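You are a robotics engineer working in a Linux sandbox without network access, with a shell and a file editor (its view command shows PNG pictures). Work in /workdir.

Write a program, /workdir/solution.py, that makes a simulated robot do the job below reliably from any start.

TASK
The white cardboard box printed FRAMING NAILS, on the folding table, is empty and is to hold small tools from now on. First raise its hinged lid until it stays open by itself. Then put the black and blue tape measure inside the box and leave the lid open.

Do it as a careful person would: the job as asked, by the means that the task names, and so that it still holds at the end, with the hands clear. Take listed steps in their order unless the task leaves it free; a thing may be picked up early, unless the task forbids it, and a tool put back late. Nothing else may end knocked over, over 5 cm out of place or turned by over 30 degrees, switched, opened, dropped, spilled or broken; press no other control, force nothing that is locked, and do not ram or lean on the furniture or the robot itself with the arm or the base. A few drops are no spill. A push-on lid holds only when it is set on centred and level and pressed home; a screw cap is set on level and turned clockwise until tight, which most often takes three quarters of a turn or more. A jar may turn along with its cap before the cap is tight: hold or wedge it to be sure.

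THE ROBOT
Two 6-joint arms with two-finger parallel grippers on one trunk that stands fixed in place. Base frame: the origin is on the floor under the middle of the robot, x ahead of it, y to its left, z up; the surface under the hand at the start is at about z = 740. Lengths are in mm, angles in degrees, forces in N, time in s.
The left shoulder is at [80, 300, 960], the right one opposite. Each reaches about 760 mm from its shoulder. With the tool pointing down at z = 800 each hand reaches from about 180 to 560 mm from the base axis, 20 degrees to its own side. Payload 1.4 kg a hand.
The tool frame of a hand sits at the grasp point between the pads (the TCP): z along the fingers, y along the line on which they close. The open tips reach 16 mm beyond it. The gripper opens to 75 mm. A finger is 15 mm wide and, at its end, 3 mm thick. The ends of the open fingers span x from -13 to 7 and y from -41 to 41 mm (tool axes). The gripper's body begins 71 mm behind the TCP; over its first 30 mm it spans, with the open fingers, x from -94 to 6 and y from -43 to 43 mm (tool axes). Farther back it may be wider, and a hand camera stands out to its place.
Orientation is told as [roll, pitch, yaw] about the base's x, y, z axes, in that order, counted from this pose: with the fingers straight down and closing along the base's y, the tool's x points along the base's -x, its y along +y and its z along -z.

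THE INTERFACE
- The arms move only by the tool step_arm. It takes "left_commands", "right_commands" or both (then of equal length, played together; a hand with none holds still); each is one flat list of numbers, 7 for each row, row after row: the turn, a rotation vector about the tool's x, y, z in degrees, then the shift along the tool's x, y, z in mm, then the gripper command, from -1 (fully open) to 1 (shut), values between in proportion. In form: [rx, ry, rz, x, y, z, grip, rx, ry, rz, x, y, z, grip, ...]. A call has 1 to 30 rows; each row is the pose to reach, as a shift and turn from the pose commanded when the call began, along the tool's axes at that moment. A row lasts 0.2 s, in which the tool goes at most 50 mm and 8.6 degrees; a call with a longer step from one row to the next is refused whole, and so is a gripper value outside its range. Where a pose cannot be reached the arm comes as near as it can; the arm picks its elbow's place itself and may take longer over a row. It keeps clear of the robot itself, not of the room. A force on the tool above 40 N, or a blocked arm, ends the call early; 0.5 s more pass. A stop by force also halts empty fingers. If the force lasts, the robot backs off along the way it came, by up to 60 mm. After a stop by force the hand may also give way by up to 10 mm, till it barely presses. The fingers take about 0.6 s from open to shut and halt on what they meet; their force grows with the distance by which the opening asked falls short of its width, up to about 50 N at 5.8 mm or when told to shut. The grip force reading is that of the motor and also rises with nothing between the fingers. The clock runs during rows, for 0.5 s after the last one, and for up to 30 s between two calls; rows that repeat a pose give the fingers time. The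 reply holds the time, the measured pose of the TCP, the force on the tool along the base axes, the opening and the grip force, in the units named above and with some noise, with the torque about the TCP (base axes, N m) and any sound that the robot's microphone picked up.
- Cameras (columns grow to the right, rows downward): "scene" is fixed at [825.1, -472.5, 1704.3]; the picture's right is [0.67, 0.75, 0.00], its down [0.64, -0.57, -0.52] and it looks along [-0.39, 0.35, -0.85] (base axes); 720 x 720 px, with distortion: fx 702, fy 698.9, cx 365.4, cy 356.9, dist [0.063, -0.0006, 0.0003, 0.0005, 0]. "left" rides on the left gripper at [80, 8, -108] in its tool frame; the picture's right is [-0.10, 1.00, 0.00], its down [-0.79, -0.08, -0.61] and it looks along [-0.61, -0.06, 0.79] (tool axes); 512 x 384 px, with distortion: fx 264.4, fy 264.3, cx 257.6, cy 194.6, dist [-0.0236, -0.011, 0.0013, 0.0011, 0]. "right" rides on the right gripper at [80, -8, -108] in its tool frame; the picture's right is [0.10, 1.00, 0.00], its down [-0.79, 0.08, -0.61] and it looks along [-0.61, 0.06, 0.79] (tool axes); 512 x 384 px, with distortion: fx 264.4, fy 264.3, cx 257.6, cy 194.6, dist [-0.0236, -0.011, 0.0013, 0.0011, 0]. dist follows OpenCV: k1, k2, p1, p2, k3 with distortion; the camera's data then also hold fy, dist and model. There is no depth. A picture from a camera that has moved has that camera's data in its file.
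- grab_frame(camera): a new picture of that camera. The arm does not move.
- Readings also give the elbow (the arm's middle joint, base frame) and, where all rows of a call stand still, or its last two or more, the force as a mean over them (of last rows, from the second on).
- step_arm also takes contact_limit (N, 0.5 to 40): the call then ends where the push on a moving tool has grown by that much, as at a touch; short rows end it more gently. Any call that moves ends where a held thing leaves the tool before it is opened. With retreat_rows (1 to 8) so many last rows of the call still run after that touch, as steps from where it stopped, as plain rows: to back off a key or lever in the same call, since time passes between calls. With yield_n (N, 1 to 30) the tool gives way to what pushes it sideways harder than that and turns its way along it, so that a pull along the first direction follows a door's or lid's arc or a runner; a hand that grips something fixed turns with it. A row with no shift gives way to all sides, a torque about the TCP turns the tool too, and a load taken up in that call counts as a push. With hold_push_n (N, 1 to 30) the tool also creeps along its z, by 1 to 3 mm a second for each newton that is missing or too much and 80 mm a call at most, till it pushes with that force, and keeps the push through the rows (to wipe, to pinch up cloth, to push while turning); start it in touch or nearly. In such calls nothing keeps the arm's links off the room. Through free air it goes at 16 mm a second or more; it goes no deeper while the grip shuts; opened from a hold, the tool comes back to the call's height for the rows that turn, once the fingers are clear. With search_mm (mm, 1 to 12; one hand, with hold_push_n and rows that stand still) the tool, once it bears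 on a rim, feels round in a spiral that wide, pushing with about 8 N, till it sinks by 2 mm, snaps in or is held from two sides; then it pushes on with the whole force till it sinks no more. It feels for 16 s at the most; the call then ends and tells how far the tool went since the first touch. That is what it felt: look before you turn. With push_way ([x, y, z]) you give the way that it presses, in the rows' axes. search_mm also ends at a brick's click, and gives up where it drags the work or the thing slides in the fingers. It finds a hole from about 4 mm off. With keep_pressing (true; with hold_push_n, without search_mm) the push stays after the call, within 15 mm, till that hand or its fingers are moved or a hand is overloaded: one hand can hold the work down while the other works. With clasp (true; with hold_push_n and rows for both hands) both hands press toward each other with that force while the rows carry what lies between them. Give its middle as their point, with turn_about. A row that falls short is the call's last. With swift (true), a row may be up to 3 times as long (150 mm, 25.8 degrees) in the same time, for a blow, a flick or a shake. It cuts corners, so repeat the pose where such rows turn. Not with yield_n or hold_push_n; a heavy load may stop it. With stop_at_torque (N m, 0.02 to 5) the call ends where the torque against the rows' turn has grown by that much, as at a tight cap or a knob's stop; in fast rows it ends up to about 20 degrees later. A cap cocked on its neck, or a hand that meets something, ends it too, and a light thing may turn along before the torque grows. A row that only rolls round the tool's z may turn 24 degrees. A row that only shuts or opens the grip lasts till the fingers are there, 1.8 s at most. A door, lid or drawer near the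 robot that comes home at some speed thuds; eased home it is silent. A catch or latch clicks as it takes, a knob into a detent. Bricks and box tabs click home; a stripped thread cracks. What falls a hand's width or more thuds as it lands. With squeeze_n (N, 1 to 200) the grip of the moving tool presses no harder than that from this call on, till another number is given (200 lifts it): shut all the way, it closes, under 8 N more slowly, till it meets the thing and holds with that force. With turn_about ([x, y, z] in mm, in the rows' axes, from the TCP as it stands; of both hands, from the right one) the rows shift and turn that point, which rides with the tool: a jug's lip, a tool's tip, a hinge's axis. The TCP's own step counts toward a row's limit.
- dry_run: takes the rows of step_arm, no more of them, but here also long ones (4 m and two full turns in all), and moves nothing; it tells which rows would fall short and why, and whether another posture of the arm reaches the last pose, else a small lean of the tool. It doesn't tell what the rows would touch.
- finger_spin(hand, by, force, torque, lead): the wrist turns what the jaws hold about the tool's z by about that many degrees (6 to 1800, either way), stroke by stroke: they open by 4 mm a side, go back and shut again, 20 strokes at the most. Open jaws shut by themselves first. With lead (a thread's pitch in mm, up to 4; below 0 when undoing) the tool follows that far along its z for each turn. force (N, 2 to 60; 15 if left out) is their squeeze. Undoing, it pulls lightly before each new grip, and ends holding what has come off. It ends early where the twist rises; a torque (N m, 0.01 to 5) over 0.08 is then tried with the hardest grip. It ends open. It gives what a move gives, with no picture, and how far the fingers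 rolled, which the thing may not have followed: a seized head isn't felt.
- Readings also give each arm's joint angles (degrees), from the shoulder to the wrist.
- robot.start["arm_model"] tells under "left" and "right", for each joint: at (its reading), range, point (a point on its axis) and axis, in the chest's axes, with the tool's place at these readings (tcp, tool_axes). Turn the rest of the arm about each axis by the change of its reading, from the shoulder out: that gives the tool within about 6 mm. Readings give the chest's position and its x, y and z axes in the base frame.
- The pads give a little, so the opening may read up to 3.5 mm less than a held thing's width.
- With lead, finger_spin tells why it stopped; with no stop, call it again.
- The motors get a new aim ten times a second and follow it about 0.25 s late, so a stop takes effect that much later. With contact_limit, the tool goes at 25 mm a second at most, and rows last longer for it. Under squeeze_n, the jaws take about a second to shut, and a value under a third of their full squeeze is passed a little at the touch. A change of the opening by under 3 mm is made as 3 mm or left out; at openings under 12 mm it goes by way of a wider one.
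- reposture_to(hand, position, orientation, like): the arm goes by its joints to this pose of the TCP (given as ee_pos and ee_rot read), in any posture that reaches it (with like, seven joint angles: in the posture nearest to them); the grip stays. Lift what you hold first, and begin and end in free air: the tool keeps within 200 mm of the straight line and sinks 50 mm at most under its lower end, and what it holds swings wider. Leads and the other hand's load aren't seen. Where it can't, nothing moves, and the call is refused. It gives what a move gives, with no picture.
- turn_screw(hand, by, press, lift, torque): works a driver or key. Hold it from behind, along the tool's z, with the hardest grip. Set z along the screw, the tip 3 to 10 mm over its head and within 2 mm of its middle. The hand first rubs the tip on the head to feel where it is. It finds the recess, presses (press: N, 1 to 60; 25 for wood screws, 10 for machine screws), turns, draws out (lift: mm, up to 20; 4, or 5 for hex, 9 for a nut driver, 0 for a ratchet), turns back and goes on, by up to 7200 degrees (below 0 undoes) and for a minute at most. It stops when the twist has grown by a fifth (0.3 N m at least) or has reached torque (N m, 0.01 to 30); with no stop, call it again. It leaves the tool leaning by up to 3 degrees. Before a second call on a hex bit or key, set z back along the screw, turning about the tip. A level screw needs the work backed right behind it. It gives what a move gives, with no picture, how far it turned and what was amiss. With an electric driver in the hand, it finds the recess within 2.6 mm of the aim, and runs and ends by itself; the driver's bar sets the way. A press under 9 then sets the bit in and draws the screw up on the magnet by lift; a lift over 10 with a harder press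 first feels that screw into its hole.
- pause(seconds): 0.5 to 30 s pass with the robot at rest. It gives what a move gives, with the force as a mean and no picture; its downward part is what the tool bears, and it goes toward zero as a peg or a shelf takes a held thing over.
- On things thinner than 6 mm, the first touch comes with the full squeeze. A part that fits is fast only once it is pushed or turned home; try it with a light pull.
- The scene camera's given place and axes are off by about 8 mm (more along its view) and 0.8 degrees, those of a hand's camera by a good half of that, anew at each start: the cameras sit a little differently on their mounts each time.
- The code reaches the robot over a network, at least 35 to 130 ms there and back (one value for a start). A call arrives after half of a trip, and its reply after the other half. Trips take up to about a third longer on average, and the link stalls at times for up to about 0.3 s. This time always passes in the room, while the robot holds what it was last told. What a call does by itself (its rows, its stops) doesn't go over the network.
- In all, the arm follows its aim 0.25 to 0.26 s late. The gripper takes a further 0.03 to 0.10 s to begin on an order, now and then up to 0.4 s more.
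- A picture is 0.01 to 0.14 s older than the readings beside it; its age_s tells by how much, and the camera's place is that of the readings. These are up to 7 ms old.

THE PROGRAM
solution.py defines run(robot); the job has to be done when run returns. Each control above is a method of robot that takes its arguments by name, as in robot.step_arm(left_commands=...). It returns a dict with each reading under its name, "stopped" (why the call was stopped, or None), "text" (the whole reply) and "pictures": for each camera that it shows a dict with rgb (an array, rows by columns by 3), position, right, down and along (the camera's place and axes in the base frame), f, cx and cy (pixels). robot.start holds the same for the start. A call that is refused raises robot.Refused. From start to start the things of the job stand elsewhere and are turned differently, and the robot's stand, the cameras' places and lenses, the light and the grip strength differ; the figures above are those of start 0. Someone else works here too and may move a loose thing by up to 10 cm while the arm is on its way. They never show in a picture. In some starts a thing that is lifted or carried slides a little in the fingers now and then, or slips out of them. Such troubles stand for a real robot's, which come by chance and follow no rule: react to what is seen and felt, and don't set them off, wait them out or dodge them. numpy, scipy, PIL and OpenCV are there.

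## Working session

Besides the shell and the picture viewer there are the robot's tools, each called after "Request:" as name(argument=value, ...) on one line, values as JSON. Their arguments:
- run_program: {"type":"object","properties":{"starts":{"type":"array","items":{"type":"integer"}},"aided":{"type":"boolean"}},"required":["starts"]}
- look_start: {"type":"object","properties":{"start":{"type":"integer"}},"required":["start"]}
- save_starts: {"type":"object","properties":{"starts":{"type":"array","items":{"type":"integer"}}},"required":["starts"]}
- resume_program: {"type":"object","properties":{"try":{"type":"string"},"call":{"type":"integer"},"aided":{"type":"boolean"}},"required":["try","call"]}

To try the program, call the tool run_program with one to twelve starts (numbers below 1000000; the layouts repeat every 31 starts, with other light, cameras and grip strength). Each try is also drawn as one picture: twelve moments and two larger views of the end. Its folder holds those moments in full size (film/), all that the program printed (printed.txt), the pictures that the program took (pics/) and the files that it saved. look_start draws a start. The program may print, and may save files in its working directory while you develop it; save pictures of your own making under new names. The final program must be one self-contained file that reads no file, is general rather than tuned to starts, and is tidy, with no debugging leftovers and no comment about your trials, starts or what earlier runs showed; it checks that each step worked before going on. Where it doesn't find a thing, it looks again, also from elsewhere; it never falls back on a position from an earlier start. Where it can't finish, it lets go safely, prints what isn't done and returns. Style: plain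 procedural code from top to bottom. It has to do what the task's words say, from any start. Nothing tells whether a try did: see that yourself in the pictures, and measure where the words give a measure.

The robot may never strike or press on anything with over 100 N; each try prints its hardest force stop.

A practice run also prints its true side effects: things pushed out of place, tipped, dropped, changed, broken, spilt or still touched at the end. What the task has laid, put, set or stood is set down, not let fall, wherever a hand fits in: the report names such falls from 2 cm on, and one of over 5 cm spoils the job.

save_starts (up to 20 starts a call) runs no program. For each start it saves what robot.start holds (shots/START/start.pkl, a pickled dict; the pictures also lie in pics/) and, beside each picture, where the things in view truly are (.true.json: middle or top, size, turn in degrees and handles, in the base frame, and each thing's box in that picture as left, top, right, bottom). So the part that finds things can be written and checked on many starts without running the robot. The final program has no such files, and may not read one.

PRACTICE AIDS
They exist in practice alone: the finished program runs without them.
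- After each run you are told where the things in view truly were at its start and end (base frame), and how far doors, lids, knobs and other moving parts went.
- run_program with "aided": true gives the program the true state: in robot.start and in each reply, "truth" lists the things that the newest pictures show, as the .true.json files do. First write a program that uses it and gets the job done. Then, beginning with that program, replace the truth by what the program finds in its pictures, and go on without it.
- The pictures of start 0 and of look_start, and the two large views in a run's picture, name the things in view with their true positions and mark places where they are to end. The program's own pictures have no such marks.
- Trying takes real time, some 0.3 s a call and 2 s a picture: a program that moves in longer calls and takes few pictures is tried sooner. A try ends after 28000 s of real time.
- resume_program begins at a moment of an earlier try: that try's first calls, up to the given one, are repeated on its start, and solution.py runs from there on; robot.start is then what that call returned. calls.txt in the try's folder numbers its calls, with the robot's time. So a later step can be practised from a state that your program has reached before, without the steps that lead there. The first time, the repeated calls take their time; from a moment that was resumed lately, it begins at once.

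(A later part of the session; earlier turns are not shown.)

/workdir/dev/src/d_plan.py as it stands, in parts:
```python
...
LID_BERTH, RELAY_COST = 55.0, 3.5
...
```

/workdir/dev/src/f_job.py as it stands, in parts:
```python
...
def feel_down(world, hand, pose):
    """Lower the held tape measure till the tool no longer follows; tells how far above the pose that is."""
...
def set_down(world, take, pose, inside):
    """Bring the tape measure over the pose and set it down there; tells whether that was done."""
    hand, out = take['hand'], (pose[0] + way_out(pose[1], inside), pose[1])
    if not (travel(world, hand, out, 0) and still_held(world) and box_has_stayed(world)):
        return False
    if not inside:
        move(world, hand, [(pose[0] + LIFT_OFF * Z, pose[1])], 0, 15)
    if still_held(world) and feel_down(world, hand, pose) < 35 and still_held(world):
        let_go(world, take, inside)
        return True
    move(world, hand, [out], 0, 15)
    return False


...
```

```bash
cd /workdir; cat dev/src/a_head.py; cat dev/src/e_move.py
```

```text
"""Open the FRAMING NAILS box by the tab of its lid and set the tape measure down inside it.

Lengths are in mm and angles in degrees. A pose is a position and a matrix whose columns are its axes.
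"""
import base64
import itertools
import zlib

import cv2
import numpy as np
from scipy.ndimage import map_coordinates
from scipy.optimize import least_squares, minimize
from scipy.spatial.transform import Rotation

X, Y, Z = np.eye(3)
HANDS = ('right', 'left')
TABLE = 740.0
TABLE_MIDDLE = np.array([480.0, 0.0, TABLE])

# The box. Its frame sits in the middle of the hinge: x along it, y toward the tab, z up.
BOX_HALF_LENGTH, BOX_DEPTH, BOX_HEIGHT, BOX_FLOOR = 117.5, 161.0, 85.0, 3.0
TAB_HALF_WIDTH, TAB_END = 25.0, 175.0
LID_THICKNESS = 2.0
LID_AIM, LID_OPEN_ENOUGH = 120.0, 104.0
# The lettering on the lid, one bit for each square millimetre.
LETTERING_BITS = (
    'eNrtWDtuHSEUHYQUurCBSGwkCttKYc0Quci2RnLhMluYyIVbpNdgiXADA5e/Yvs5UlKYxm/OGy6Hc7/Py/K+/r/1aYEB'
    'WwkcPbZRMAN2C87/IeCXTZi8g9NgwFzCxAPAHt4PIGJ3wMIhMmAqYvwOqA7fBWyPGHtwNBzMA5ZYEXAynEcDppNBAJE5'
    'INMNOHKQ+KVwDLENMeYoYvkiiyVoZry5p6Crp/iZNli0wxolvyRsrzARr44aROx8EA3Gz02yeIujINJljKEg+WpRJdNd'
    'gySPkfpqyWPN1TbEjjF0ZljtYly1i1kiXbsYCbYujgRZ6+KTzOl2Ux2I8WZ7X79g7c+4Flmb4a1yXq9gr4gbCKY7NUkC'
    'i+kV5Gb5Oiro1mWioL5WQTl67NytRrGkurLK+BQW+g0KDgQljAQFzEhPsFk0y9lrcJi/TbCPNz7BnhNTjxgxkxdnabBO'
    'sO21WVxfqGdfx2BdlnIM8nuwfQyKx/O8ppOIS8psVQiKp4jJI9XIYM9GDtymGhkOtNvJgcLCkAs9RFRpO7KCRCeVhCkK'
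    'esDFrCoKZhdv+zq4WBg5xCB1mSDLwsGPvQp+lXYcZbPDHRMXT7pQW+k+YDMbY5DAJAbl0Ek6l/UksFB/7gLDnBo0mIt2'
    'j9qgTnZVvZUmu32SNNUBCcoqZDLBKt5yq6OFPcl7+KTeFM3b+J9kGPKuywxV1ykY47En+IrUnqWxnNRBMXExVyNBto8E'
    'WddJ2nHL5fezqkm2dh5ML7atLn6sywytXFwiJJ4nmpLCToJNSfFPNnaZoiBNh4QvTNeLg3o3JUkUzlxrJmiyAkXBPbuI'
    'd9NMOIT3CspRwXAI0ZNOYv7QSd64Nj1piW+ZZmatzoxppQbMTzM342Slh1Cmk5b4YoLTaYbNp5n9Wk3hJ96YHhWZkyBT'
    'pQAjQWF4vhEq6H+H5PjFQi3ge2mJ93CJ2GO+Jf9mkrqXMg8eNsXnr2Ee9Pe2sp8HrTTMdPOgYZbYliCx1OaEQILWd0bZ'
    'dZLVt2eh+lIkFe/kFUrsrCuSfOe5GZPURZmmB0WCNlr2VJZMcE2WIeLxwGR5O0r/E7fRstReCDzw4jAWKXSF2hsj0Bdq'
    'dw4gbQx6npvqXOxLghiSRC0f8+9s9v6/hn+1fgO4OVaR')
LETTERING = np.unpackbits(np.frombuffer(zlib.decompress(base64.b64decode(LETTERING_BITS)), np.uint8))
LETTERING = cv2.GaussianBlur(LETTERING[:235 * 161].reshape(235, 161).T.astype(np.float32), (0, 0), 0.9)


def turn(axis, degrees):
    """Rotation matrices about a unit axis, one for each angle."""
    angle = np.radians(np.asarray(degrees, float))[..., None, None]
    cross = np.cross(np.eye(3), axis)
    return np.eye(3) + np.sin(angle) * cross + (1 - np.cos(angle)) * (cross @ cross)


def inverse(axes):
    return np.swapaxes(axes, -1, -2)


def angle_between(a, b):
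    return np.degrees(np.arccos(np.clip(((a * b).sum((-1, -2)) - 1) / 2, -1, 1)))


def grid(*ranges):
    return np.array(list(itertools.product(*ranges)), float)


def box_axes(box):
    return turn(Z, box['yaw'])


def lid_axes(box):
    return turn(Z, box['yaw']) @ turn(X, box['lid'])


def box_middle(box):
    return box['at'] + box_axes(box) @ [0, BOX_DEPTH / 2, 0]


def lid_is_open(box):
    return box['lid'] >= LID_OPEN_ENOUGH


def in_box(box, point):
    return bool((np.abs((point - box_middle(box)) @ box_axes(box))[:2] < [BOX_HALF_LENGTH, BOX_DEPTH / 2]).all())

# ---------------------------------------------------------------- moving

def note(world, reply):
    """Keep the newest readings."""
    for hand in HANDS:
        if hand + '_ee_pos' in reply:
            axes = Rotation.from_euler('xyz', reply[hand + '_ee_rot'], degrees=True).as_matrix() @ DOWN
            world['pose'][hand] = np.array(reply[hand + '_ee_pos'], float), axes
            world['opening'][hand] = float(reply[hand + '_opening'])
    world['reply'] = reply
    return reply


def corrected(world, camera, picture):
    """The picture with the arms' poses, and its camera put in its true place as far as that is known by now."""
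    picture = dict(picture, poses=dict(world['pose']))
    if camera == 'scene':
        return dict(picture, position=picture['position'] + world['scene_shift'])
    if world['opening'][camera] > FULL_OPENING - 1:
        world['finger_match'][camera] += finger_match(dict(world['mount'][camera], rgb=picture['rgb']))
    error = MOUNT_ERRORS[world['finger_match'][camera].argmax()]
    return dict(picture, position=picture['position'] - world['pose'][camera][1] @ error)


def snap(world, camera):
    picture = corrected(world, camera, note(world, world['robot'].grab_frame(camera=camera))['pictures'][camera])
    dbg_keep(world, camera, picture)
    return picture


def move(world, hand, poses, opening, step=25.0, rest=0, **limits):
    """Take the tool through the poses, leading each joint by its friction; tells whether it went without a stop."""
    way = [world['pose'][hand]]
    for position, axes in poses:
        last_position, last_axes = way[-1]
        twist = Rotation.from_matrix(last_axes.T @ axes).as_rotvec(degrees=True)
        count = int(max(np.linalg.norm(position - last_position) / step, np.linalg.norm(twist) / 6)) + 1
        way += [(last_position + share * (position - last_position),
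                 last_axes @ Rotation.from_rotvec(share * twist, degrees=True).as_matrix())
                for share in np.arange(1, count + 1) / count]
    joints = joints_for(hand, *map(np.array, zip(*way + way[-1:] * rest)))[0]
    lead = [world['lead'][hand]]
    for change in np.diff(joints, axis=0):
        more = np.clip(3 * change, -JOINT_FRICTION, JOINT_FRICTION)
        lead.append(np.clip(lead[-1] + more, -JOINT_FRICTION, JOINT_FRICTION))
    positions, axes, _ = arm_frames(hand, np.clip(joints + lead, JOINT_LOW, JOINT_HIGH))
    for first in range(0, len(joints) - 1, 30):
        part = slice(first + 1, first + 31)
        turns = Rotation.from_matrix(axes[first].T @ axes[part]).as_rotvec(degrees=True)
        rows = np.c_[turns, (positions[part] - positions[first]) @ axes[first],
                     np.full(len(turns), 1 - 2 * opening / FULL_OPENING)]
        try:
            reply = note(world, world['robot'].step_arm(**{hand + '_commands': rows.ravel().tolist()}, **limits))
        except world['robot'].Refused:
            dbg(world, hand, 'REFUSED %s' % np.round(rows, 1).tolist())
            return False
        world['lead'][hand] = np.zeros(6) if reply['stopped'] else lead[part][-1]
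        if reply['stopped']:
            dbg(world, hand, 'STOP ' + str(reply['stopped']))
            return False
    return True


def settle(world, hand, pose, opening, within=2.0):
    """Make up for the sag and friction of the joints; tells whether the tool is about at the pose."""
    for _ in range(3):
        if np.linalg.norm(world['pose'][hand][0] - pose[0]) < within or not move(world, hand, [pose], opening):
            break
    return np.linalg.norm(world['pose'][hand][0] - pose[0]) < 10


def travel(world, hand, pose, opening):
    """Go to a pose by a way that keeps clear of everything; tells whether the tool got there."""
    way = plan_way(world, hand, joints_for(hand, *pose)[0], max(opening, world['opening'][hand]))
    if way is None:
        dbg(world, hand, 'NO WAY')
        return False
    positions, axes, _ = arm_frames(hand, way)
    shifts, turns = np.linalg.norm(np.diff(positions, axis=0), axis=1), angle_between(axes[1:], axes[:-1])
    effort = np.r_[0, np.cumsum(np.maximum(shifts / 27, turns / 5.5) + 1e-6)]
    even = np.linspace(0, effort[-1], int(effort[-1]) + 2)[1:]
    positions, axes, _ = arm_frames(hand, np.stack([np.interp(even, effort, angles) for angles in way.T], 1))
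    return move(world, hand, zip(positions, axes), opening, 30) and settle(world, hand, pose, opening, 5)


def folded(hand, swing, posture=(-25, 115, 55)):
    """The joint angles of an arm that is drawn in high over the table and swung out to its own side."""
    return np.array([np.sign(SHOULDERS[hand][1]) * swing, *posture, 0, 0], float)


def park(world, hand):
    """Fold the arm away, where it hides the least from the scene camera; tells whether it got there."""
    joints = np.array([folded(hand, swing) for swing in (45, 30, 60, 15, 75, 90)]
                      + [folded(hand, swing, (lean, 75 - lean, 75)) for lean in (10, 30) for swing in (45, 30, 60, 15)])
    gap = clearance(world, hand, *arm_balls(hand, joints, FULL_OPENING), box_blocks(world['box']))
    cost = 0.06 * np.arange(len(joints)) + shortfall(gap, 5, 50)
    centres, radii = whole_arm(hand, joints)
    middle = box_middle(world['box']) if world['box'] else TABLE_MIDDLE
    for sight, size in ((middle, 190), (world['tape_seen_at'], 110)):
        ray, to_arm = sight - world['eye'], centres - world['eye']
        aside = np.linalg.norm(np.cross(to_arm, ray), axis=-1) - radii * np.linalg.norm(ray)
        cost += (np.maximum(size - (aside / np.linalg.norm(to_arm, axis=-1)).min(-1), 0) / 100) ** 2
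    pose = world['parked'][hand] = arm_frames(hand, joints[cost.argmin()])[:2]
    return np.linalg.norm(world['pose'][hand][0] - pose[0]) < 15 or travel(world, hand, pose, FULL_OPENING)


def reach_out(world, hand, pose, opening):
    """Travel with one hand after the other has been put away."""
    park(world, other_hand(hand))
    return travel(world, hand, pose, opening)
```

```bash
cd /workdir; cat dev/src/d_plan.py
```

```text
# ---------------------------------------------------------------- the arms

DOWN = np.diag([-1.0, 1.0, -1.0])
SHOULDERS = {'left': np.array([60.0, 300.0, 960.0]), 'right': np.array([60.0, -300.0, 960.0])}
SHOULDER_OFFSET, UPPER_ARM, FOREARM, WRIST_LINK, FOREARM_CRANK = 20.0, 264.0, 252.3, 73.8, 13.8
WRIST_CENTRE = np.array([-43.2, 0.0, -166.8])
JOINT_LOW = np.array([-140, -88, 2, -88, -88, -118])
JOINT_HIGH = np.array([140, 118, 175, 88, 88, 118])
JOINT_FRICTION = np.array([0.15, 0.45, 0.3, 0.35, 0.27, 0.25])
FULL_OPENING = 75.0
FINGERTIP = np.array([0.0, 0.0, 16.0])

# Balls (x, y, z, radius) that cover the hand, in the tool frame; a finger's y counts from its pad.
FINGER_BALLS = np.array([[-2, 1, 10, 7], [-7, 2, -2, 11], [-6, 6, -19, 12], [-25, 3, -17, 10], [-9, 12, -40, 16],
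                         [-38, 10, -39, 14], [-9, 16, -56, 16], [-45, 16, -57, 16], [-78, 16, -55, 16]], float)
BODY_BALLS = np.array([[-17, 26, -78, 23], [-17, -26, -78, 23], [-70, 26, -78, 25], [-70, -26, -78, 25],
                       [-43, 0, -105, 33], [-43, 0, -140, 32], [-43, 0, -170, 34], [5, 0, -118, 10],
                       [25, 0, -118, 10], [45, 0, -118, 10], [65, 0, -119, 11], [92, 0, -121, 23]], float)
HELD_BALL = [0, 0, 8, 48]
FINGER_COUNT = 2 * len(FINGER_BALLS)
CAMERA_BALLS = slice(FINGER_COUNT + 8, FINGER_COUNT + len(BODY_BALLS))
WRIST_BALLS = slice(FINGER_COUNT + len(BODY_BALLS), FINGER_COUNT + len(BODY_BALLS) + 5)


def other_hand(hand):
    return HANDS[1 - HANDS.index(hand)]


def joints_for(hand, position, axes):
    """Joint angles for tool poses, and how many degrees of room the tightest joint has left."""
    wrist = position + axes @ WRIST_CENTRE - SHOULDERS[hand]
    swing = np.arctan2(wrist[..., 1], wrist[..., 0])
    local = inverse(turn(Z, np.degrees(swing))) @ axes
    side = np.arcsin(np.clip(local[..., 1, 2], -1, 1))
    pitch = np.arctan2(local[..., 0, 2], local[..., 2, 2]) % (2 * np.pi)
    roll = np.arctan2(local[..., 1, 0], local[..., 1, 1])
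    out = np.hypot(wrist[..., 0], wrist[..., 1]) - SHOULDER_OFFSET - WRIST_LINK * np.sin(pitch)
    up = wrist[..., 2] - WRIST_LINK * np.cos(pitch)
    bend = np.arccos(np.clip((out ** 2 + up ** 2 - UPPER_ARM ** 2 - FOREARM ** 2) / (2 * UPPER_ARM * FOREARM), -1, 1))
    lean = np.arctan2(out, up) - np.arctan2(FOREARM * np.sin(bend), UPPER_ARM + FOREARM * np.cos(bend))
    joints = np.degrees(np.stack([swing, lean, bend, pitch - lean - bend, side, roll], -1))
    joints += [0, 0, FOREARM_CRANK, -FOREARM_CRANK, 0, 0]
    stretch_left = (UPPER_ARM + FOREARM - np.hypot(out, up)) / 2
    return joints, np.minimum(np.minimum(joints - JOINT_LOW, JOINT_HIGH - joints).min(-1), stretch_left)


def arm_frames(hand, joints):
    """The tool's pose at the joint angles, and the centres of balls that cover the arm behind the hand."""
    swing = turn(Z, joints[..., 0])
    pitches = np.cumsum(joints[..., 1:4], -1) - [0, FOREARM_CRANK, 0]
    upper, fore, link = (swing @ turn(Y, pitches[..., k]) for k in range(3))
    shoulder = SHOULDERS[hand] + SHOULDER_OFFSET * swing[..., 0]
    elbow = shoulder + UPPER_ARM * upper[..., 2]
    knuckle = elbow + FOREARM * fore[..., 2]
    wrist = knuckle + WRIST_LINK * link[..., 2]
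    axes = link @ turn(-X, joints[..., 4]) @ turn(Z, joints[..., 5])
    centres = [wrist - 62 * link[..., 0], knuckle] + [knuckle + (elbow - knuckle) * k / 5 for k in range(1, 6)]
    return wrist - axes @ WRIST_CENTRE, axes, np.stack(centres, -2)


def arm_balls(hand, joints, opening, held=()):
    """Centres and radii of balls that cover the fingers, the hand, the arm and what is held, in that order."""
    position, axes, arm = arm_frames(hand, joints)
    finger = FINGER_BALLS + [0, opening / 2, 0, 0]
    tool = np.vstack([finger, finger * [1, -1, 1, 1], BODY_BALLS, np.reshape(held, (-1, 4))])
    centres = position[..., None, :] + tool[:, :3] @ inverse(axes)
    cut = FINGER_COUNT + len(BODY_BALLS)
    return (np.concatenate([centres[..., :cut, :], arm, centres[..., cut:, :]], -2),
            np.r_[tool[:cut, 3], 38, 48, np.full(5, 44), tool[cut:, 3]])


def whole_arm(hand, joints):
    """Centres and radii of balls that cover all of the arm, from the open fingers to the shoulder."""
    centres, radii = arm_balls(hand, joints, FULL_OPENING)
    upper = np.linspace(centres[..., -1, :], SHOULDERS[hand] - 40 * Z, 7, axis=-2)
    return np.concatenate([centres, upper], -2), np.r_[radii, np.full(7, 50)]


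# ---------------------------------------------------------------- what is in the way

def block(middle, half, axes=np.eye(3), rounding=0.0):
    """A cuboid of the given half sizes, grown all round by the rounding."""
    return np.asarray(middle, float), axes, np.asarray(half, float), rounding


# The heights allowed for flat things lying about, for the black tool case and for the blue beaker.
LOW_CLUTTER, BLACK_CLUTTER, BLUE_CLUTTER = 30.0, 205.0, 260.0
CELL_SIZE = 15
CELLS = grid(range(100, 1001, CELL_SIZE), range(-900, 901, CELL_SIZE), [TABLE]).reshape(61, 121, 3)
STAND = [block([0, 0, 826], [158, 440, 29]), block([0, 0, 1200], [0, 0, 400], rounding=35),
         block([0, 0, 420], [70, 70, 420]),
         *(block(shoulder - 55 * Z, [0, 0, 55], rounding=58) for shoulder in SHOULDERS.values())]


def wall_blocks(box):
    axes, low = box_axes(box), -BOX_HEIGHT / 2
    ends = [block(box['at'] + axes @ [x, BOX_DEPTH / 2, low], [1.5, BOX_DEPTH / 2, -low], axes)
            for x in (1.5 - BOX_HALF_LENGTH, BOX_HALF_LENGTH - 1.5)]
    sides = [block(box['at'] + axes @ [0, y, low], [BOX_HALF_LENGTH, 1.5, -low], axes) for y in (1.5, BOX_DEPTH - 1.5)]
    return ends + sides


def lid_blocks(box):
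    axes = lid_axes(box)
    return [block(box['at'] + axes @ [0, reach / 2, 1], [half, reach / 2, 1], axes)
            for half, reach in ((BOX_HALF_LENGTH, BOX_DEPTH), (TAB_HALF_WIDTH, TAB_END))]


def box_blocks(box):
    return wall_blocks(box) + lid_blocks(box) if box else []


def tape_blocks(tape):
    return [block(tape['at'], TAPE_HALF - 10, tape['axes'], 10)] if tape else []


def arm_blocks(world, hand):
    centres, radii = arm_balls(hand, joints_for(hand, *world['pose'][hand])[0], FULL_OPENING)
    coarse = [4, 13, FINGER_COUNT + 4, CAMERA_BALLS.stop - 1, WRIST_BALLS.start, WRIST_BALLS.start + 1, -4, -2]
    return [block(centres[k], [0, 0, 0], rounding=radii[k] + 35) for k in coarse]


def gaps(centres, radii, blocks):
    """How far each ball is from the nearest block."""
    nearest = np.full(centres.shape[:-1], 1e3)
    for middle, axes, half, rounding in blocks:
        outside = np.maximum(np.abs((centres - middle) @ axes) - half, 0)
        nearest = np.minimum(nearest, np.sqrt(np.einsum('...i,...i', outside, outside)) - rounding)
    return nearest - radii


def clearance(world, hand, centres, radii, blocks):
    """The least gap between an arm and the blocks, the other things on the table, and the rest of the robot."""
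    gap = gaps(centres, radii, blocks + STAND + arm_blocks(world, other_hand(hand)))
    cells = np.moveaxis((centres[..., :2] - CELLS[0, 0, :2]) / CELL_SIZE, -1, 0)
    for top, distances in world['tall']:
        aside = map_coordinates(distances, cells, order=1, mode='nearest')
        gap = np.minimum(gap, np.hypot(aside, np.maximum(centres[..., 2] - top, 0)) - radii)
    body = slice(FINGER_COUNT, WRIST_BALLS.stop)
    low = (centres[..., body, 2] - radii[body]).min(-1) - TABLE - LOW_CLUTTER
    between = np.linalg.norm(centres[..., CAMERA_BALLS, None, :] - centres[..., None, WRIST_BALLS, :], axis=-1)
    own = (between - radii[CAMERA_BALLS, None] - radii[WRIST_BALLS]).min((-1, -2))
    return np.minimum(np.minimum(gap.min(-1), low), 3 * own)


def shortfall(value, least, plenty):
    """A cost that is 0 where the value is plenty, 1 where it is just enough, and rises steeply below that."""
    lack = np.maximum(plenty - value, 0) / (plenty - least)
    return lack ** 2 + 120 * np.maximum(lack - 1, 0)


def plan_way(world, hand, goal, opening):
    """Joint angles along a way from the hand's present pose to the goal that keeps clear, or None."""
    start = joints_for(hand, *world['pose'][hand])[0]
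    chance = np.random.default_rng(0)
    scatter = chance.normal(size=(400, 2, 6)) * np.linspace(0, 1, 400)[:, None, None] * [22, 22, 22, 30, 25, 25]
    along = chance.uniform(0, 0.4, (400, 2, 1)) * [[1], [-1]] + [[0], [1]]
    vias = np.clip(start + (goal - start) * along + scatter, JOINT_LOW + [8, 8, 35, 8, 8, 8], JOINT_HIGH - 8)
    corners = np.concatenate([np.tile(start, (400, 1, 1)), vias, np.tile(goal, (400, 1, 1))], 1)
    share = np.linspace(0, 1, 12, endpoint=False)[:, None]
    ways = (corners[:, :-1, None] * (1 - share) + corners[:, 1:, None] * share).reshape(400, -1, 6)
    ways = np.concatenate([ways, corners[:, -1:]], 1)
    centres, radii = arm_balls(hand, ways, opening, HELD_BALL if world['holder'] == hand else ())
    gap = clearance(world, hand, centres, radii, box_blocks(world['box']) + tape_blocks(world['tape']))
    gap = np.minimum(gap, 2 * ((centres[..., 2] - radii).min(-1) - TABLE - LOW_CLUTTER))
    travelled = np.cumsum(np.linalg.norm(np.diff(centres, axis=1, prepend=centres[:, :1]), axis=-1).max(-1), 1)
    left = travelled[:, -1:] - travelled
    wanted = np.minimum(60, np.minimum(gap[:, :1] + 0.4 * travelled, gap[:, -1:] + 0.4 * left))
    cost = travelled[:, -1] / 400 + (np.maximum(wanted - gap, 0).max(1) / 15) ** 2
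    cost += 100 * (gap < np.minimum(wanted - 4, 15)).any(1)
    return ways[cost.argmin()] if cost.min() < 100 else None


# ---------------------------------------------------------------- planning the lid

def shut_finger_skin():
    """Points on the outside of the shut fingers, from their tip."""
    back = np.arange(0, 75, 2.0)
    flare = np.interp(back, [0, 6, 16, 43, 56, 61], [-9, -13, -22, -43, -65, -90])
    half = np.interp(back, [0, 11, 21, 35, 56, 66], [3, 5.5, 7.5, 13, 25, 30])
    return np.array([[x, side * y, -b] for b, f, h in zip(back, flare, half) for side in (1, -1)
                     for x, y in ((6, h), (6, h / 3), ((6 + f) / 2, h), (f, 0.6 * h))])


SKIN = shut_finger_skin()


def depth_under_lid(axes, reach, aside=0.0):
    """How far under the lid the fingertip is when the fingers touch it; axes and reach are the lid's."""
    skin = SKIN @ inverse(axes)
    x, y = np.abs(skin[..., 0] + aside), skin[..., 1] + reach[..., None]
    under = ((x < TAB_HALF_WIDTH) & (y < TAB_END)) | ((x < BOX_HALF_LENGTH) & (y < BOX_DEPTH))
    return np.where(under, skin[..., 2], -100).max(-1)


def hooking_ways(box):
    """Ways to raise the lid with the shut fingertips under its tab, in the box's frame.

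    Gives the tool's axes, its places (outside, under the tab, along the arc, backed off), the lid's
    angle at each place, and a cost that grows where the finger is steep or has little hold.
    """
    heading, tilt, roll = grid(range(-90, 91, 10), range(30, 81, 5), range(-180, 180, 10)).T
    axes = turn(Z, heading - 90) @ turn(-Y, tilt) @ DOWN @ turn(Z, roll)
    skin = SKIN @ inverse(axes)
    first = BOX_DEPTH + 1 - np.where(skin[..., 2] < 45, skin[..., 1], 100).min(-1)

    def reach(angle):
        inward = np.interp(angle, [72, 100], [0, 1]) if box['lid'] < 20 else 1
        return (first - np.interp(angle, [8, 65], [-1, 4])) * (1 - inward) + 145 * inward

    on_lid, start = turn(X, box['lid']).T @ axes, reach(box['lid'])
    depth = depth_under_lid(on_lid, start)
    slope = np.hypot((depth - depth_under_lid(on_lid, start + 8)) / 8,
                     (depth_under_lid(on_lid, start, 6) - depth_under_lid(on_lid, start, -6)) / 12)
    hold = sum(depth_under_lid(on_lid, start + miss) > -50 for miss in range(1, 15))
    cost = shortfall(-slope, -1.8, -0.5) + shortfall(-depth, -40, -15) + shortfall(hold, 9, 13)
    axes, first, cost = axes[cost <= 3], first[cost <= 3], cost[cost <= 3]
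    angles = np.linspace(box['lid'], LID_AIM, int(np.ceil((LID_AIM - box['lid']) / 9)) + 1)
    arc = [np.c_[0 * first, reach(a), -depth_under_lid(turn(X, a).T @ axes, reach(a))] @ turn(X, a).T for a in angles]
    lid = turn(X, box['lid'])
    under = arc[0] - np.interp(box['lid'], [20, 35], [12, 35]) * lid[:, 2] - lid[:, 1]
    back = -axes[:, :, 2] * [1, 1, 0] / np.linalg.norm(axes[:, :2, 2], axis=1, keepdims=True)
    outside = under + (back * [45, 15, 0] + [0, 20 if box['lid'] < 20 else 45, 0]) @ lid.T
    tips = np.stack([outside, under, *arc, arc[-1] - 45 * turn(X, LID_AIM)[:, 2]], 1)
    return axes, tips - (axes @ FINGERTIP)[:, None], np.r_[angles[0], angles[0], angles, LID_AIM], cost


def marks_in_view(world, hand, position, axes, box):
    """How well the hand's camera, with the fingers shut, would see the lettering from these poses."""
    camera = world['mount'][hand]
    lid = lid_axes(box)
    points = (box['at'] + MARK_POINTS @ lid.T - position[..., None, :]) @ axes
    rays = points - camera['position']
    rays /= np.linalg.norm(rays, axis=-1, keepdims=True)
    seen = in_picture(camera, project(camera, points), 30)
    for ball in np.vstack([FINGER_BALLS, FINGER_BALLS * [1, -1, 1, 1], BODY_BALLS[:4]]):
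        seen &= np.linalg.norm(np.cross(rays, ball[:3] - camera['position']), axis=-1) > ball[3] + 4
    facing = -np.einsum('...mi,...i->...m', rays, lid[:, 2] @ axes)
    return (seen * np.clip((facing - 0.3) / 0.3, 0, 1)).sum(-1)


def plan_look_at_lid(world, hand, outside, axes):
    """A pose near the start of the hooking from which the hand's camera reads the lettering well."""
    box = world['box']
    up, back, inward, dip = grid((50, 80, 110, 140), (0, 40, 80), (0, 40, 80), (0, 15, 30)).T
    lid = lid_axes(box)
    level = np.cross(axes[:, 2], -Z)
    looks = turn(level / np.linalg.norm(level), dip) @ axes
    places = outside + up[:, None] * Z - back[:, None] * axes[:, 2] - inward[:, None] * lid[:, 1]
    joints, room = joints_for(hand, places, looks)
    cost = 3 * shortfall(marks_in_view(world, hand, places, looks, box), 10, 45) + shortfall(room, 5, 12)
    blocks = box_blocks(box) + tape_blocks(world['tape'])
    cost += shortfall(clearance(world, hand, *arm_balls(hand, joints, 0), blocks), 20, 40)
    cost += np.linalg.norm(places - outside, axis=1) / 150 + dip / 40
    return cost.min(), (places[cost.argmin()], looks[cost.argmin()])


def plan_lid(world):
    """The hand, the pose to look from and the way of the tool that raise the lid best, or None."""
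    box = world['box']
    axes, places, angles, cost = hooking_ways(box)
    tool_axes, tool_places = box_axes(box) @ axes, box['at'] + places @ box_axes(box).T
    plans = []
    for hand in HANDS:
        joints, room = joints_for(hand, tool_places, np.repeat(tool_axes[:, None], len(angles), 1))
        good = np.flatnonzero(room.min(1) > 2)
        centres, radii = arm_balls(hand, joints[good], 0)
        near_box = np.min([gaps(centres[:, k, FINGER_COUNT:], radii[FINGER_COUNT:], box_blocks(dict(box, lid=angle)))
                           for k, angle in enumerate(angles)], (0, 2))
        around = clearance(world, hand, centres, radii, tape_blocks(world['tape'])).min(1)
        total = cost[good] + 2 * shortfall(room[good].min(1), 2, 16) + 4 * shortfall(near_box, 4, 30)
        total += 2 * shortfall(around, 15, 60)
        for k in np.argsort(total)[:8]:
            way = good[k]
            look_cost, look = plan_look_at_lid(world, hand, tool_places[way, 0], tool_axes[way])
            plans.append({'cost': total[k] + look_cost, 'hand': hand, 'look': look, 'axes': axes[way],
                          'places': places[way]})
            plans[-1]['dbg'] = (cost[way], room[way].min(), near_box[k], around[k], look_cost)
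    best = min(plans, key=lambda plan: plan['cost'], default=None)
    return best if best and best['cost'] < 300 else None


# ---------------------------------------------------------------- planning the carry

TILTS, HEADINGS = np.arange(-45, 46, 7.5), np.arange(0, 360, 15.0)
LOOK_BACK, LIFT_OFF, OVER_RIM, LET_GO = 75.0, 45.0, 112.0, 28.0
LID_BERTH, RELAY_COST = 55.0, 3.5


def pointing(heading, tilt, lean=0):
    """The tool's axes with the fingers tilted toward the heading, closing across it, and leaning sideways."""
    return turn(Z, heading) @ turn(X, lean) @ turn(-Y, tilt) @ DOWN


def grip_height(width):
    """How high over its support the tape measure is taken: standing (the narrow grip) or lying (the wide one)."""
    return 46.0 if width < 50 else 22.0


def grip_on(tape):
    """Where to take the tape measure, the heading to close across, and its width there."""
    standing = abs(tape['axes'][2, 1]) < 0.5
    across = 1 if standing else 2
    heading = np.degrees(np.arctan2(-tape['axes'][0, across], tape['axes'][1, across]))
    width = 2 * TAPE_HALF[across]
    return tape['at'] + (grip_height(width) - TAPE_HALF[3 - across]) * Z, heading, width


def way_out(axes, inside):
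    """The shift of the tool between the grip and free air: straight up in the box, else back along the fingers."""
    return 0 * axes[..., 2] + OVER_RIM * Z if inside else 25 * Z - LOOK_BACK * axes[..., 2]


def reach_costs(world, hand, points, headings, width, inside, taking, leans=0):
    """For each point, heading and tilt, how awkward it is to take the tape measure there or to set it down."""
    axes = pointing(headings[:, None], TILTS, np.reshape(leans, (-1, 1)))
    shifts = way_out(axes, inside)[..., None, :] * [[0], [0], [1]] + [0 * Z, LIFT_OFF * Z, 0 * Z]
    joints, room = joints_for(hand, points[:, None, None, None] + shifts, axes[:, :, None])
    cost = 2 * shortfall(room.min(-1), 4, 16) + (TILTS / 40) ** 2
    good = cost < 100
    centres, radii = arm_balls(hand, joints[good], FULL_OPENING if taking else min(width + LET_GO, FULL_OPENING))
    cost[good] += 2 * shortfall(clearance(world, hand, centres, radii, []).min(-1), 12, 55)
    cost[good] += 4 * shortfall(gaps(centres, radii, box_blocks(world['box'])).min((-1, -2)), -6 if taking else 6, 35)
    if taking:
        from_lid = gaps(centres, radii, lid_blocks(world['box'])).min((-1, -2))
        cost[good] += (np.maximum(LID_BERTH - from_lid, 0) / 14) ** 2
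    else:
        ends = points[:, None, None] + [[1], [-1]] * turn(Z, headings)[:, None, :, 0] * (TAPE_HALF[0] + 3 - width / 2)
        cost += 4 * shortfall(gaps(ends, width / 2, box_blocks(world['box'])).min(-1), 12, 42)[..., None]
    return cost


def places_to_put(world, width, height):
    """Each hand's choices to set the tape measure down, with their costs for each spot, heading and tilt.

    They lie in the open box or, to try again from there with either hand, on a bare spot of the table.
    """
    box, now = world['box'], dict(world, pose=world['parked'])
    opened = with_lid_open(now)
    floor = grid(range(-60, 61, 20), range(-24, 25, 12), [BOX_FLOOR - BOX_HEIGHT + height])
    floor = box_middle(box) + floor @ box_axes(box).T
    table = world['bare'] + height * Z
    put = {hand: reach_costs(opened, hand, floor, HEADINGS, width, True, False) for hand in HANDS}
    then = np.min([(reach_costs(opened, hand, table, HEADINGS, width, False, True) + put[hand].min((0, 1))).min(-1)
                   for hand in HANDS], 0)
    then = np.minimum(then, np.roll(then, len(HEADINGS) // 2, 1))[..., None] + RELAY_COST
    return ([(hand, True, floor, put[hand]) for hand in HANDS]
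            + [(hand, False, table, reach_costs(now, hand, table, HEADINGS, width, False, False) + then)
               for hand in HANDS if len(table)])


def with_lid_open(world):
    return world if lid_is_open(world['box']) else dict(world, box=dict(world['box'], lid=LID_AIM))


def plan_take(world):
    """The hand, heading, tilt and lean with which to take the tape measure so that it gets into the box best."""
    point, across, width = grip_on(world['tape'])
    from_box, now = in_box(world['box'], point), dict(world, pose=world['parked'])
    flips, twists, leans = (grid((0, 180), (0, -12, 12, -24, 24), (0, -15, 15)) if width < 50
                            else grid((0, 180, 90, 270), [0], [0])).T
    headings, doubt = across + flips + twists, (twists / 14) ** 2 + (leans / 10) ** 2 + flips % 180 / 45
    plans = []
    for hand, inside, _, put in places_to_put(world, width, grip_height(width)):
        by_then = with_lid_open(now) if inside else now
        cost = reach_costs(by_then, hand, point[None], headings, width, from_box, True, leans)[0]
        cost += doubt[:, None] + put.min((0, 1))
        for missed_hand, missed_axes in world['missed']:
            apart = angle_between(pointing(headings[:, None], TILTS, leans[:, None]), missed_axes)
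            cost += 4 * (hand == missed_hand) * np.maximum(1 - apart / 40, 0)
        grasp, tilt = np.unravel_index(cost.argmin(), cost.shape)
        plans.append({'cost': cost.min(), 'hand': hand, 'heading': headings[grasp], 'tilt': TILTS[tilt],
                      'lean': leans[grasp], 'inside': inside, 'from_box': from_box, 'width': width})
    return min(plans, key=lambda plan: plan['cost'])


def plan_put(world, take):
    """The cost and the pose of setting the tape measure down as it is held, and whether that is in the box."""
    plans = []
    for hand, inside, spots, cost in places_to_put(world, take['width'], grip_height(take['width'])):
        if hand == take['hand'] and (lid_is_open(world['box']) or not inside):
            cost = cost[..., TILTS == take['tilt']]
            spot, heading, _ = np.unravel_index(cost.argmin(), cost.shape)
            plans.append((cost.min(), (spots[spot], pointing(HEADINGS[heading], take['tilt'])), inside))
    return min(plans, key=lambda plan: plan[0], default=(np.inf, None, False))


def plan_view(world, spot, far):
    """A hand and a pose from which its camera looks down on the spot from about that far, or None."""
    heading, tilt, distance = grid(range(-120, 121, 20), (-15, 0, 15, 30, 45), (far - 40, far, far + 40)).T
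    axes, plans = pointing(heading, tilt), []
    for hand in HANDS:
        camera = world['mount'][hand]['position']
        places = spot - np.einsum('nij,nj->ni', axes, camera + distance[:, None] * [-0.33, 0, 0.94])
        joints, room = joints_for(hand, places, axes)
        blocks = box_blocks(world['box'])
        gap = clearance(dict(world, pose=world['parked']), hand, *arm_balls(hand, joints, FULL_OPENING), blocks)
        cost = shortfall(room, 4, 16) + shortfall(gap, 20, 50) + shortfall(places[:, 2], TABLE + 120, TABLE + 140)
        cost += 8 * hidden(spot + grid((-30, 30), (-30, 30), (-15,)), (places + axes @ camera)[:, None], blocks).mean(1)
        cost += ((tilt + 15) / 50) ** 2
        cost += np.linalg.norm(places - world['pose'][hand][0], axis=1) / 250
        cost += angle_between(axes, world['pose'][hand][1]) / 90
        plans.append((cost.min(), hand, (places[cost.argmin()], axes[cost.argmin()])))
    cost, hand, pose = min(plans, key=lambda plan: plan[0])
    return (hand, pose) if cost < 100 else None
```

```bash
cd /workdir; cat dev/src/c_tape.py; cat dev/strip.py; cat dev/build.sh; ls; ls dev
```

```text
# ---------------------------------------------------------------- finding the tape measure

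# The tape measure's frame sits in its middle: x toward the button's end, y through it, z up from its flat foot.
TAPE_HALF = np.array([35.0, 15.0, 34.0])
STANCES = [(np.eye(3), TAPE_HALF[2]), (turn(X, 90), TAPE_HALF[1]), (turn(X, -90), TAPE_HALF[1])]


def round_about_y(radius, degrees, y=0.0):
    """Points on a circle round the tape measure's y axis."""
    return turn(-Y, degrees) @ [radius, y, 0]


CASE_PROFILE = np.vstack([round_about_y(34.5, np.arange(0, 181, 15)),
                          [[-34.5, 0, -11], [-34.5, 0, -22], [-34.5, 0, -32], [-33, 0, -34], [-16, 0, -34], [0, 0, -34],
                           [16, 0, -34], [33, 0, -34], [34.5, 0, -32], [34.5, 0, -22], [34.5, 0, -11], [34.5, 0, 0]]])
CASE_NORMALS = np.cross(Y, np.gradient(CASE_PROFILE, axis=0))


def tape_spots():
    """Spots on the tape measure, the ways they face, the areas they stand for and whether they are blue."""
    spots = [(round_about_y(37.5, 52 + a, y), round_about_y(1, 52 + 5 * a), 70, True)
             for a in (-9, 0, 9) for y in (-4, 4)]
    spots += [(round_about_y(21, a, -15), -Y, 100, True) for a in range(0, 360, 30)]
    spots += [(round_about_y(r, a, 15), Y, 90, True) for r in (16, 22) for a in (-30, 0, 30, 150, 180, 210)]
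    for side in (1, -1):
        spots += [(round_about_y(34.5, a, 8 * side), round_about_y(1, a), 170, False)
                  for a in (-20, 0, 20, *range(85, 210, 20))]
        spots += [(round_about_y(31, a, 14 * side), side * Y, 100, False) for a in (0, 30, 90, 135, 180, 210, 330)]
        spots += [(round_about_y(38, a, 14 * side), side * Y, 300, False) for a in (225, 315)]
    return [np.array(column) for column in zip(*spots)]


SPOTS, SPOT_NORMALS, SPOT_AREAS, SPOT_BLUE = tape_spots()
# The edges of the blue discs on its sides, which stand out a little and show when it is seen edge-on.
RIMS = np.vstack([round_about_y(25, np.arange(-40, 221, 20), y) for y in (-17, 17)])


def against_table(picture):
    """The picture's red, green and blue as shares of those of the lit table."""
    rgb = cv2.GaussianBlur(picture['rgb'].astype(np.float32), (0, 0), 0.7)
    spots = project(picture, grid(range(150, 800, 10), range(-500, 500, 10), [TABLE]))
    colours = rgb[tuple(spots[in_picture(picture, spots)].astype(int).T[::-1])]
    colours = colours if len(colours) > 100 else rgb.reshape(-1, 3)
    return np.moveaxis(rgb / colours[colours[:, 1] >= np.percentile(colours[:, 1], 70)].mean(0), -1, 0)


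def tape_cues(picture):
    """For each pixel how light it is, how blue, and how much it looks like a thin blue line."""
    red, green, blue = against_table(picture) + 0.03
    excess = (blue - np.maximum(red, green)) / (blue + 0.08)
    line = np.minimum(cv2.morphologyEx(excess, cv2.MORPH_TOPHAT, np.ones((11, 11))) / 0.18, excess / 0.13)
    return np.log(red), np.clip((excess - 0.1) / 0.2, 0, 1), np.clip(line, 0, 1)


def tape_match(picture, cues, places, axes, gap):
    """For each pose of the tape measure, the evidence of its outline, blue and black, and the most there could be."""
    light, blue, line = cues
    view = np.einsum('ni,nij->nj', picture['position'] - places, axes)
    distance = np.linalg.norm(view, axis=1, keepdims=True)
    pixel = distance / picture['f']
    near_side = np.where(view[:, 1:2] > 0, 1, -1)
    outline = CASE_PROFILE - (near_side * np.sign(view @ CASE_NORMALS.T) * 14.7)[..., None] * Y
    corners = project(picture, places[:, None] + outline @ inverse(axes))
    edges = np.diff(corners, axis=1)
    lengths = np.linalg.norm(edges, axis=-1) + 1e-6
    outward = edges[..., ::-1] * [1, -1] * (near_side * gap / pixel / lengths)[..., None]
    middles = corners[:, :-1] + edges / 2
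    contrast = np.clip(sample(light, middles + outward) - sample(light, middles - outward), 0, 0.5) / 0.5
    spots = project(picture, places[:, None] + SPOTS @ inverse(axes))
    areas = np.maximum(view @ SPOT_NORMALS.T / distance, 0) * SPOT_AREAS
    blueness = sample(blue, spots)
    blackness = np.clip(-0.45 - sample(light, spots), 0, 0.4) / 0.4 * (1 - blueness)
    edge_on = np.clip(1.5 - 5 * np.abs(view[:, 1:2]) / distance, 0, 1) * np.clip(2 - pixel, 0, 1)
    rims = edge_on * np.clip(view @ (RIMS * [1, 0, 1]).T / distance / 25 + 0.3, 0, 1) / 18
    line = cv2.dilate(line, np.ones((2 * int(0.5 * gap / pixel.mean()) + 1,) * 2))
    weights = [lengths * pixel / 230, np.c_[areas * SPOT_BLUE / 1000, rims], areas * ~SPOT_BLUE / 2500]
    seen = [contrast * in_picture(picture, middles, 6),
            np.c_[blueness, sample(line, project(picture, places[:, None] + RIMS @ inverse(axes)))], blackness]
    return np.stack([(w * s).sum(1) for w, s in zip(weights, seen)], 1), np.stack([w.sum(1) for w in weights], 1)


def dark_spots_with_blue(picture, cues, near, span, height):
    """The few places within span of a point where the picture is dark and has a little blue, the likeliest first."""
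    light, blue, _ = cues
    steps = np.arange(-span, span + 1, 4.0)
    plane = np.stack([*np.meshgrid(near[0] + steps, near[1] + steps), np.full((len(steps),) * 2, height)], -1)
    pixels = project(picture, plane)
    dark_near, blue_near = (cv2.GaussianBlur(sample(part, pixels), (0, 0), 5)
                            for part in (np.clip(-0.6 - light, 0, 0.4), blue))
    likely = dark_near * np.minimum(blue_near, 0.3 - 0.3 * blue_near)
    peaks = (likely == cv2.dilate(likely, np.ones((15, 15)))) & (likely > 0.001)
    return plane[peaks][np.argsort(-likely[peaks], kind='stable')[:8], :2]


# The search from coarse to fine: shifts, turns, shifts toward the camera, and the width in which an edge is sought.
TAPE_SEARCH = [(range(-42, 43, 7), range(0, 360, 20), (-14, 0, 14, 28), 5),
               ((-3.5, 0, 3.5), (-10, -5, 0, 5, 10), (-7, 0, 7), 3),
               ((-1.5, 0, 1.5), (-3, 0, 3), (-4, 0, 4), 2),
               ((-0.7, 0, 0.7), (-1.5, 0, 1.5), (-2, 0, 2), 1.6)]


def find_tape(picture, near, span, ground=TABLE, ruled_out=(), expected=None):
    """The tape measure's pose within span of a point, or None; a pose like the expected one needs less evidence.

    From close by, its size in the picture also counts toward its distance.
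    """
    cues = tape_cues(picture)
    peaks = dark_spots_with_blue(picture, cues, near, span, ground + 35)
    best = (0.55, None)
    sight = picture['position'] - near
    give = np.clip(1.5 * np.linalg.norm(sight[:2]) / sight[2], 1, 3) if sight[2] < 320 else 0
    for stance, height in STANCES if len(peaks) else ():
        tries = np.c_[peaks, np.zeros((len(peaks), 2))]
        for shifts, turns, nearer, gap in TAPE_SEARCH:
            tries = (tries[:, None] + grid(shifts, shifts, turns, nearer if give else [0])).reshape(-1, 4)
            places, axes = np.c_[tries[:, :2], np.full(len(tries), ground + height)], turn(Z, tries[:, 2]) @ stance
            sight = picture['position'] - places
            places += sight * give * tries[:, 3:] / np.linalg.norm(sight, axis=1, keepdims=True)
            found, possible = tape_match(picture, cues, places, axes, gap)
            scores = (found - possible * [0.25, 0.3, 0.6]).sum(1) - 8 * np.maximum(0.03 - found[:, 1], 0)
            scores -= (tries[:, 3] / 85) ** 2
            for spot in ruled_out:
                scores -= 9 * (np.linalg.norm((places - spot)[:, :2], axis=1) < 45)
            if expected:
                alike = np.abs(axes[..., 1] @ expected['axes'][:, 1]) > 0.94
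                scores += 0.15 * alike * (np.linalg.norm(places - expected['at'], axis=1) < 50)
            tries = tries[np.argsort(-scores)[:60 if gap > 3 else 10]]
        k = scores.argmax()
        if scores[k] > best[0]:
            best = scores[k], {'at': places[k], 'axes': axes[k]}
            best[1]['dbg'] = (scores[k], *found[k] / possible[k])
    return best[1]
import glob,re,ast
s=''.join(open(f).read() for f in sorted(glob.glob('/workdir/dev/src/[a-f]_*.py')))
out=[]
for l in s.split('\n'):
    if re.match(r"\s*(dbg\w*\(|before = dict\(before, dbg=|\w+(\['\w+'\])?\['dbg2?'\] =|best\[1\]\['dbg'\] =|plans\[-1\]\['dbg'\] =)",l): continue
    out.append(l)
s='\n'.join(out)
s=re.sub(r'\n+(# -{20,} )',r'\n\n\n\1',s)
assert 'dbg' not in s,[l for l in out if 'dbg' in l]
ast.parse(s)
open('/workdir/solution.py','w').write(s)
names=re.findall(r'^(?:def )?([A-Za-z_]\w*)(?=[ (,])',s,re.M)+re.findall(r'\b[A-Z][A-Z_]{2,}\b',s)
print('unused',sorted({n for n in names if len(re.findall(r'\b'+n+r'\b',s))<2}))
print(len(s.split('\n')),'lines; long:')
for i,l in enumerate(s.split('\n'),1):
    if len(l)>120: print(i,len(l),l)
cd /workdir/dev && cat src/[a-f]_*.py dbg.py $1 > ../solution.py && python -m py_compile ../solution.py && python -m pyflakes ../solution.py 2>/dev/null
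__pycache__
dev
pics
runs
shots
solution.py
start0
allpics.pkl
build.sh
c_tape_old.py
common.py
dbg.py
e1.py
e2.py
e3.py
e4.py
e5.py
e6.py
e7.py
feas.py
final_v1.py
final_v2.py
harness.py
kin.py
lib0.py
lid.npy
mktpl.py
mock.py
print_b64.txt
probe.py
sheet.py
sheet0.png
sheet1.png
sheet2.png
src
src_bak2
src_bak3
src_bak4
src_bak5
src_old
strip.py
summ.py
t1.py
t10.py
t11.py
t12.npy
t12.py
t13.py
t14.py
t15.py
t16.py
t17.py
t18.py
t19.py
t2.py
t20.py
t21.py
t22.py
t23.py
t24.py
t25.py
t26.py
t27.pkl
t27.py
t28.py
t29.py
t3.py
t4.py
t5.py
t6.py
t7.py
t8.py
t9.py
tpl_raw.pkl
x_blind.py
x_dry.py
x_moved.py
x_views.py
z.png
z.py
z1.png
```

```bash
cd /workdir/dev && cp -r src src_bak6 && python - <<'E'
p='src/f_job.py'; s=open(p).read()
s=s.replace("feel_down(world, hand, pose) < 35 and","feel_down(world, hand, pose) < HIGHEST_LANDING and")
open(p,'w').write(s)
p='src/d_plan.py'; s=open(p).read()
s=s.replace("LID_BERTH, RELAY_COST = 55.0, 3.5\n","LID_BERTH, RELAY_COST = 55.0, 3.5\n# A tape measure that hangs low in the fingers lands early; one that stops higher than this has met the box's rim.\nHIGHEST_LANDING = 62.0\n")
open(p,'w').write(s)
E
python strip.py && diff final_v2.py ../solution.py; OMP_NUM_THREADS=1 timeout 500 python mock.py 0 6
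```

```text
unused ['BORDER_REPLICATE', 'BQW', 'FRAMING', 'INMNOHKQ', 'INTER_AREA', 'Lengths', 'MORPH_CLOSE', 'MORPH_ELLIPSE', 'MORPH_OPEN', 'MORPH_TOPHAT', 'NAILS']
1442 lines; long:
838a839,840
> # A tape measure that hangs low in the fingers lands early; one that stops higher than this has met the box's rim.
> HIGHEST_LANDING = 62.0
1352c1354
<     if still_held(world) and feel_down(world, hand, pose) < 35 and still_held(world):
---
>     if still_held(world) and feel_down(world, hand, pose) < HIGHEST_LANDING and still_held(world):
1 white calls 57 19s Not done: the box was not found.
0 black calls 56 19s Not done: the box was not found.
2 noise calls 56 20s Not done: the box was not found.
3 still calls 69 47s Not done: the lid is not open and the tape measure is not in the box.
4 chaos calls 258 45s The lid is open and the tape measure is in the box.
5 chaos calls 205 47s Not done: the lid is not open and the tape measure is not in the box.
```

```bash
cd /workdir/dev && cp ../solution.py final_v3.py && md5sum final_v3.py
```

```text
38924a52daa512e13f7bccec950883d8  final_v3.py
```

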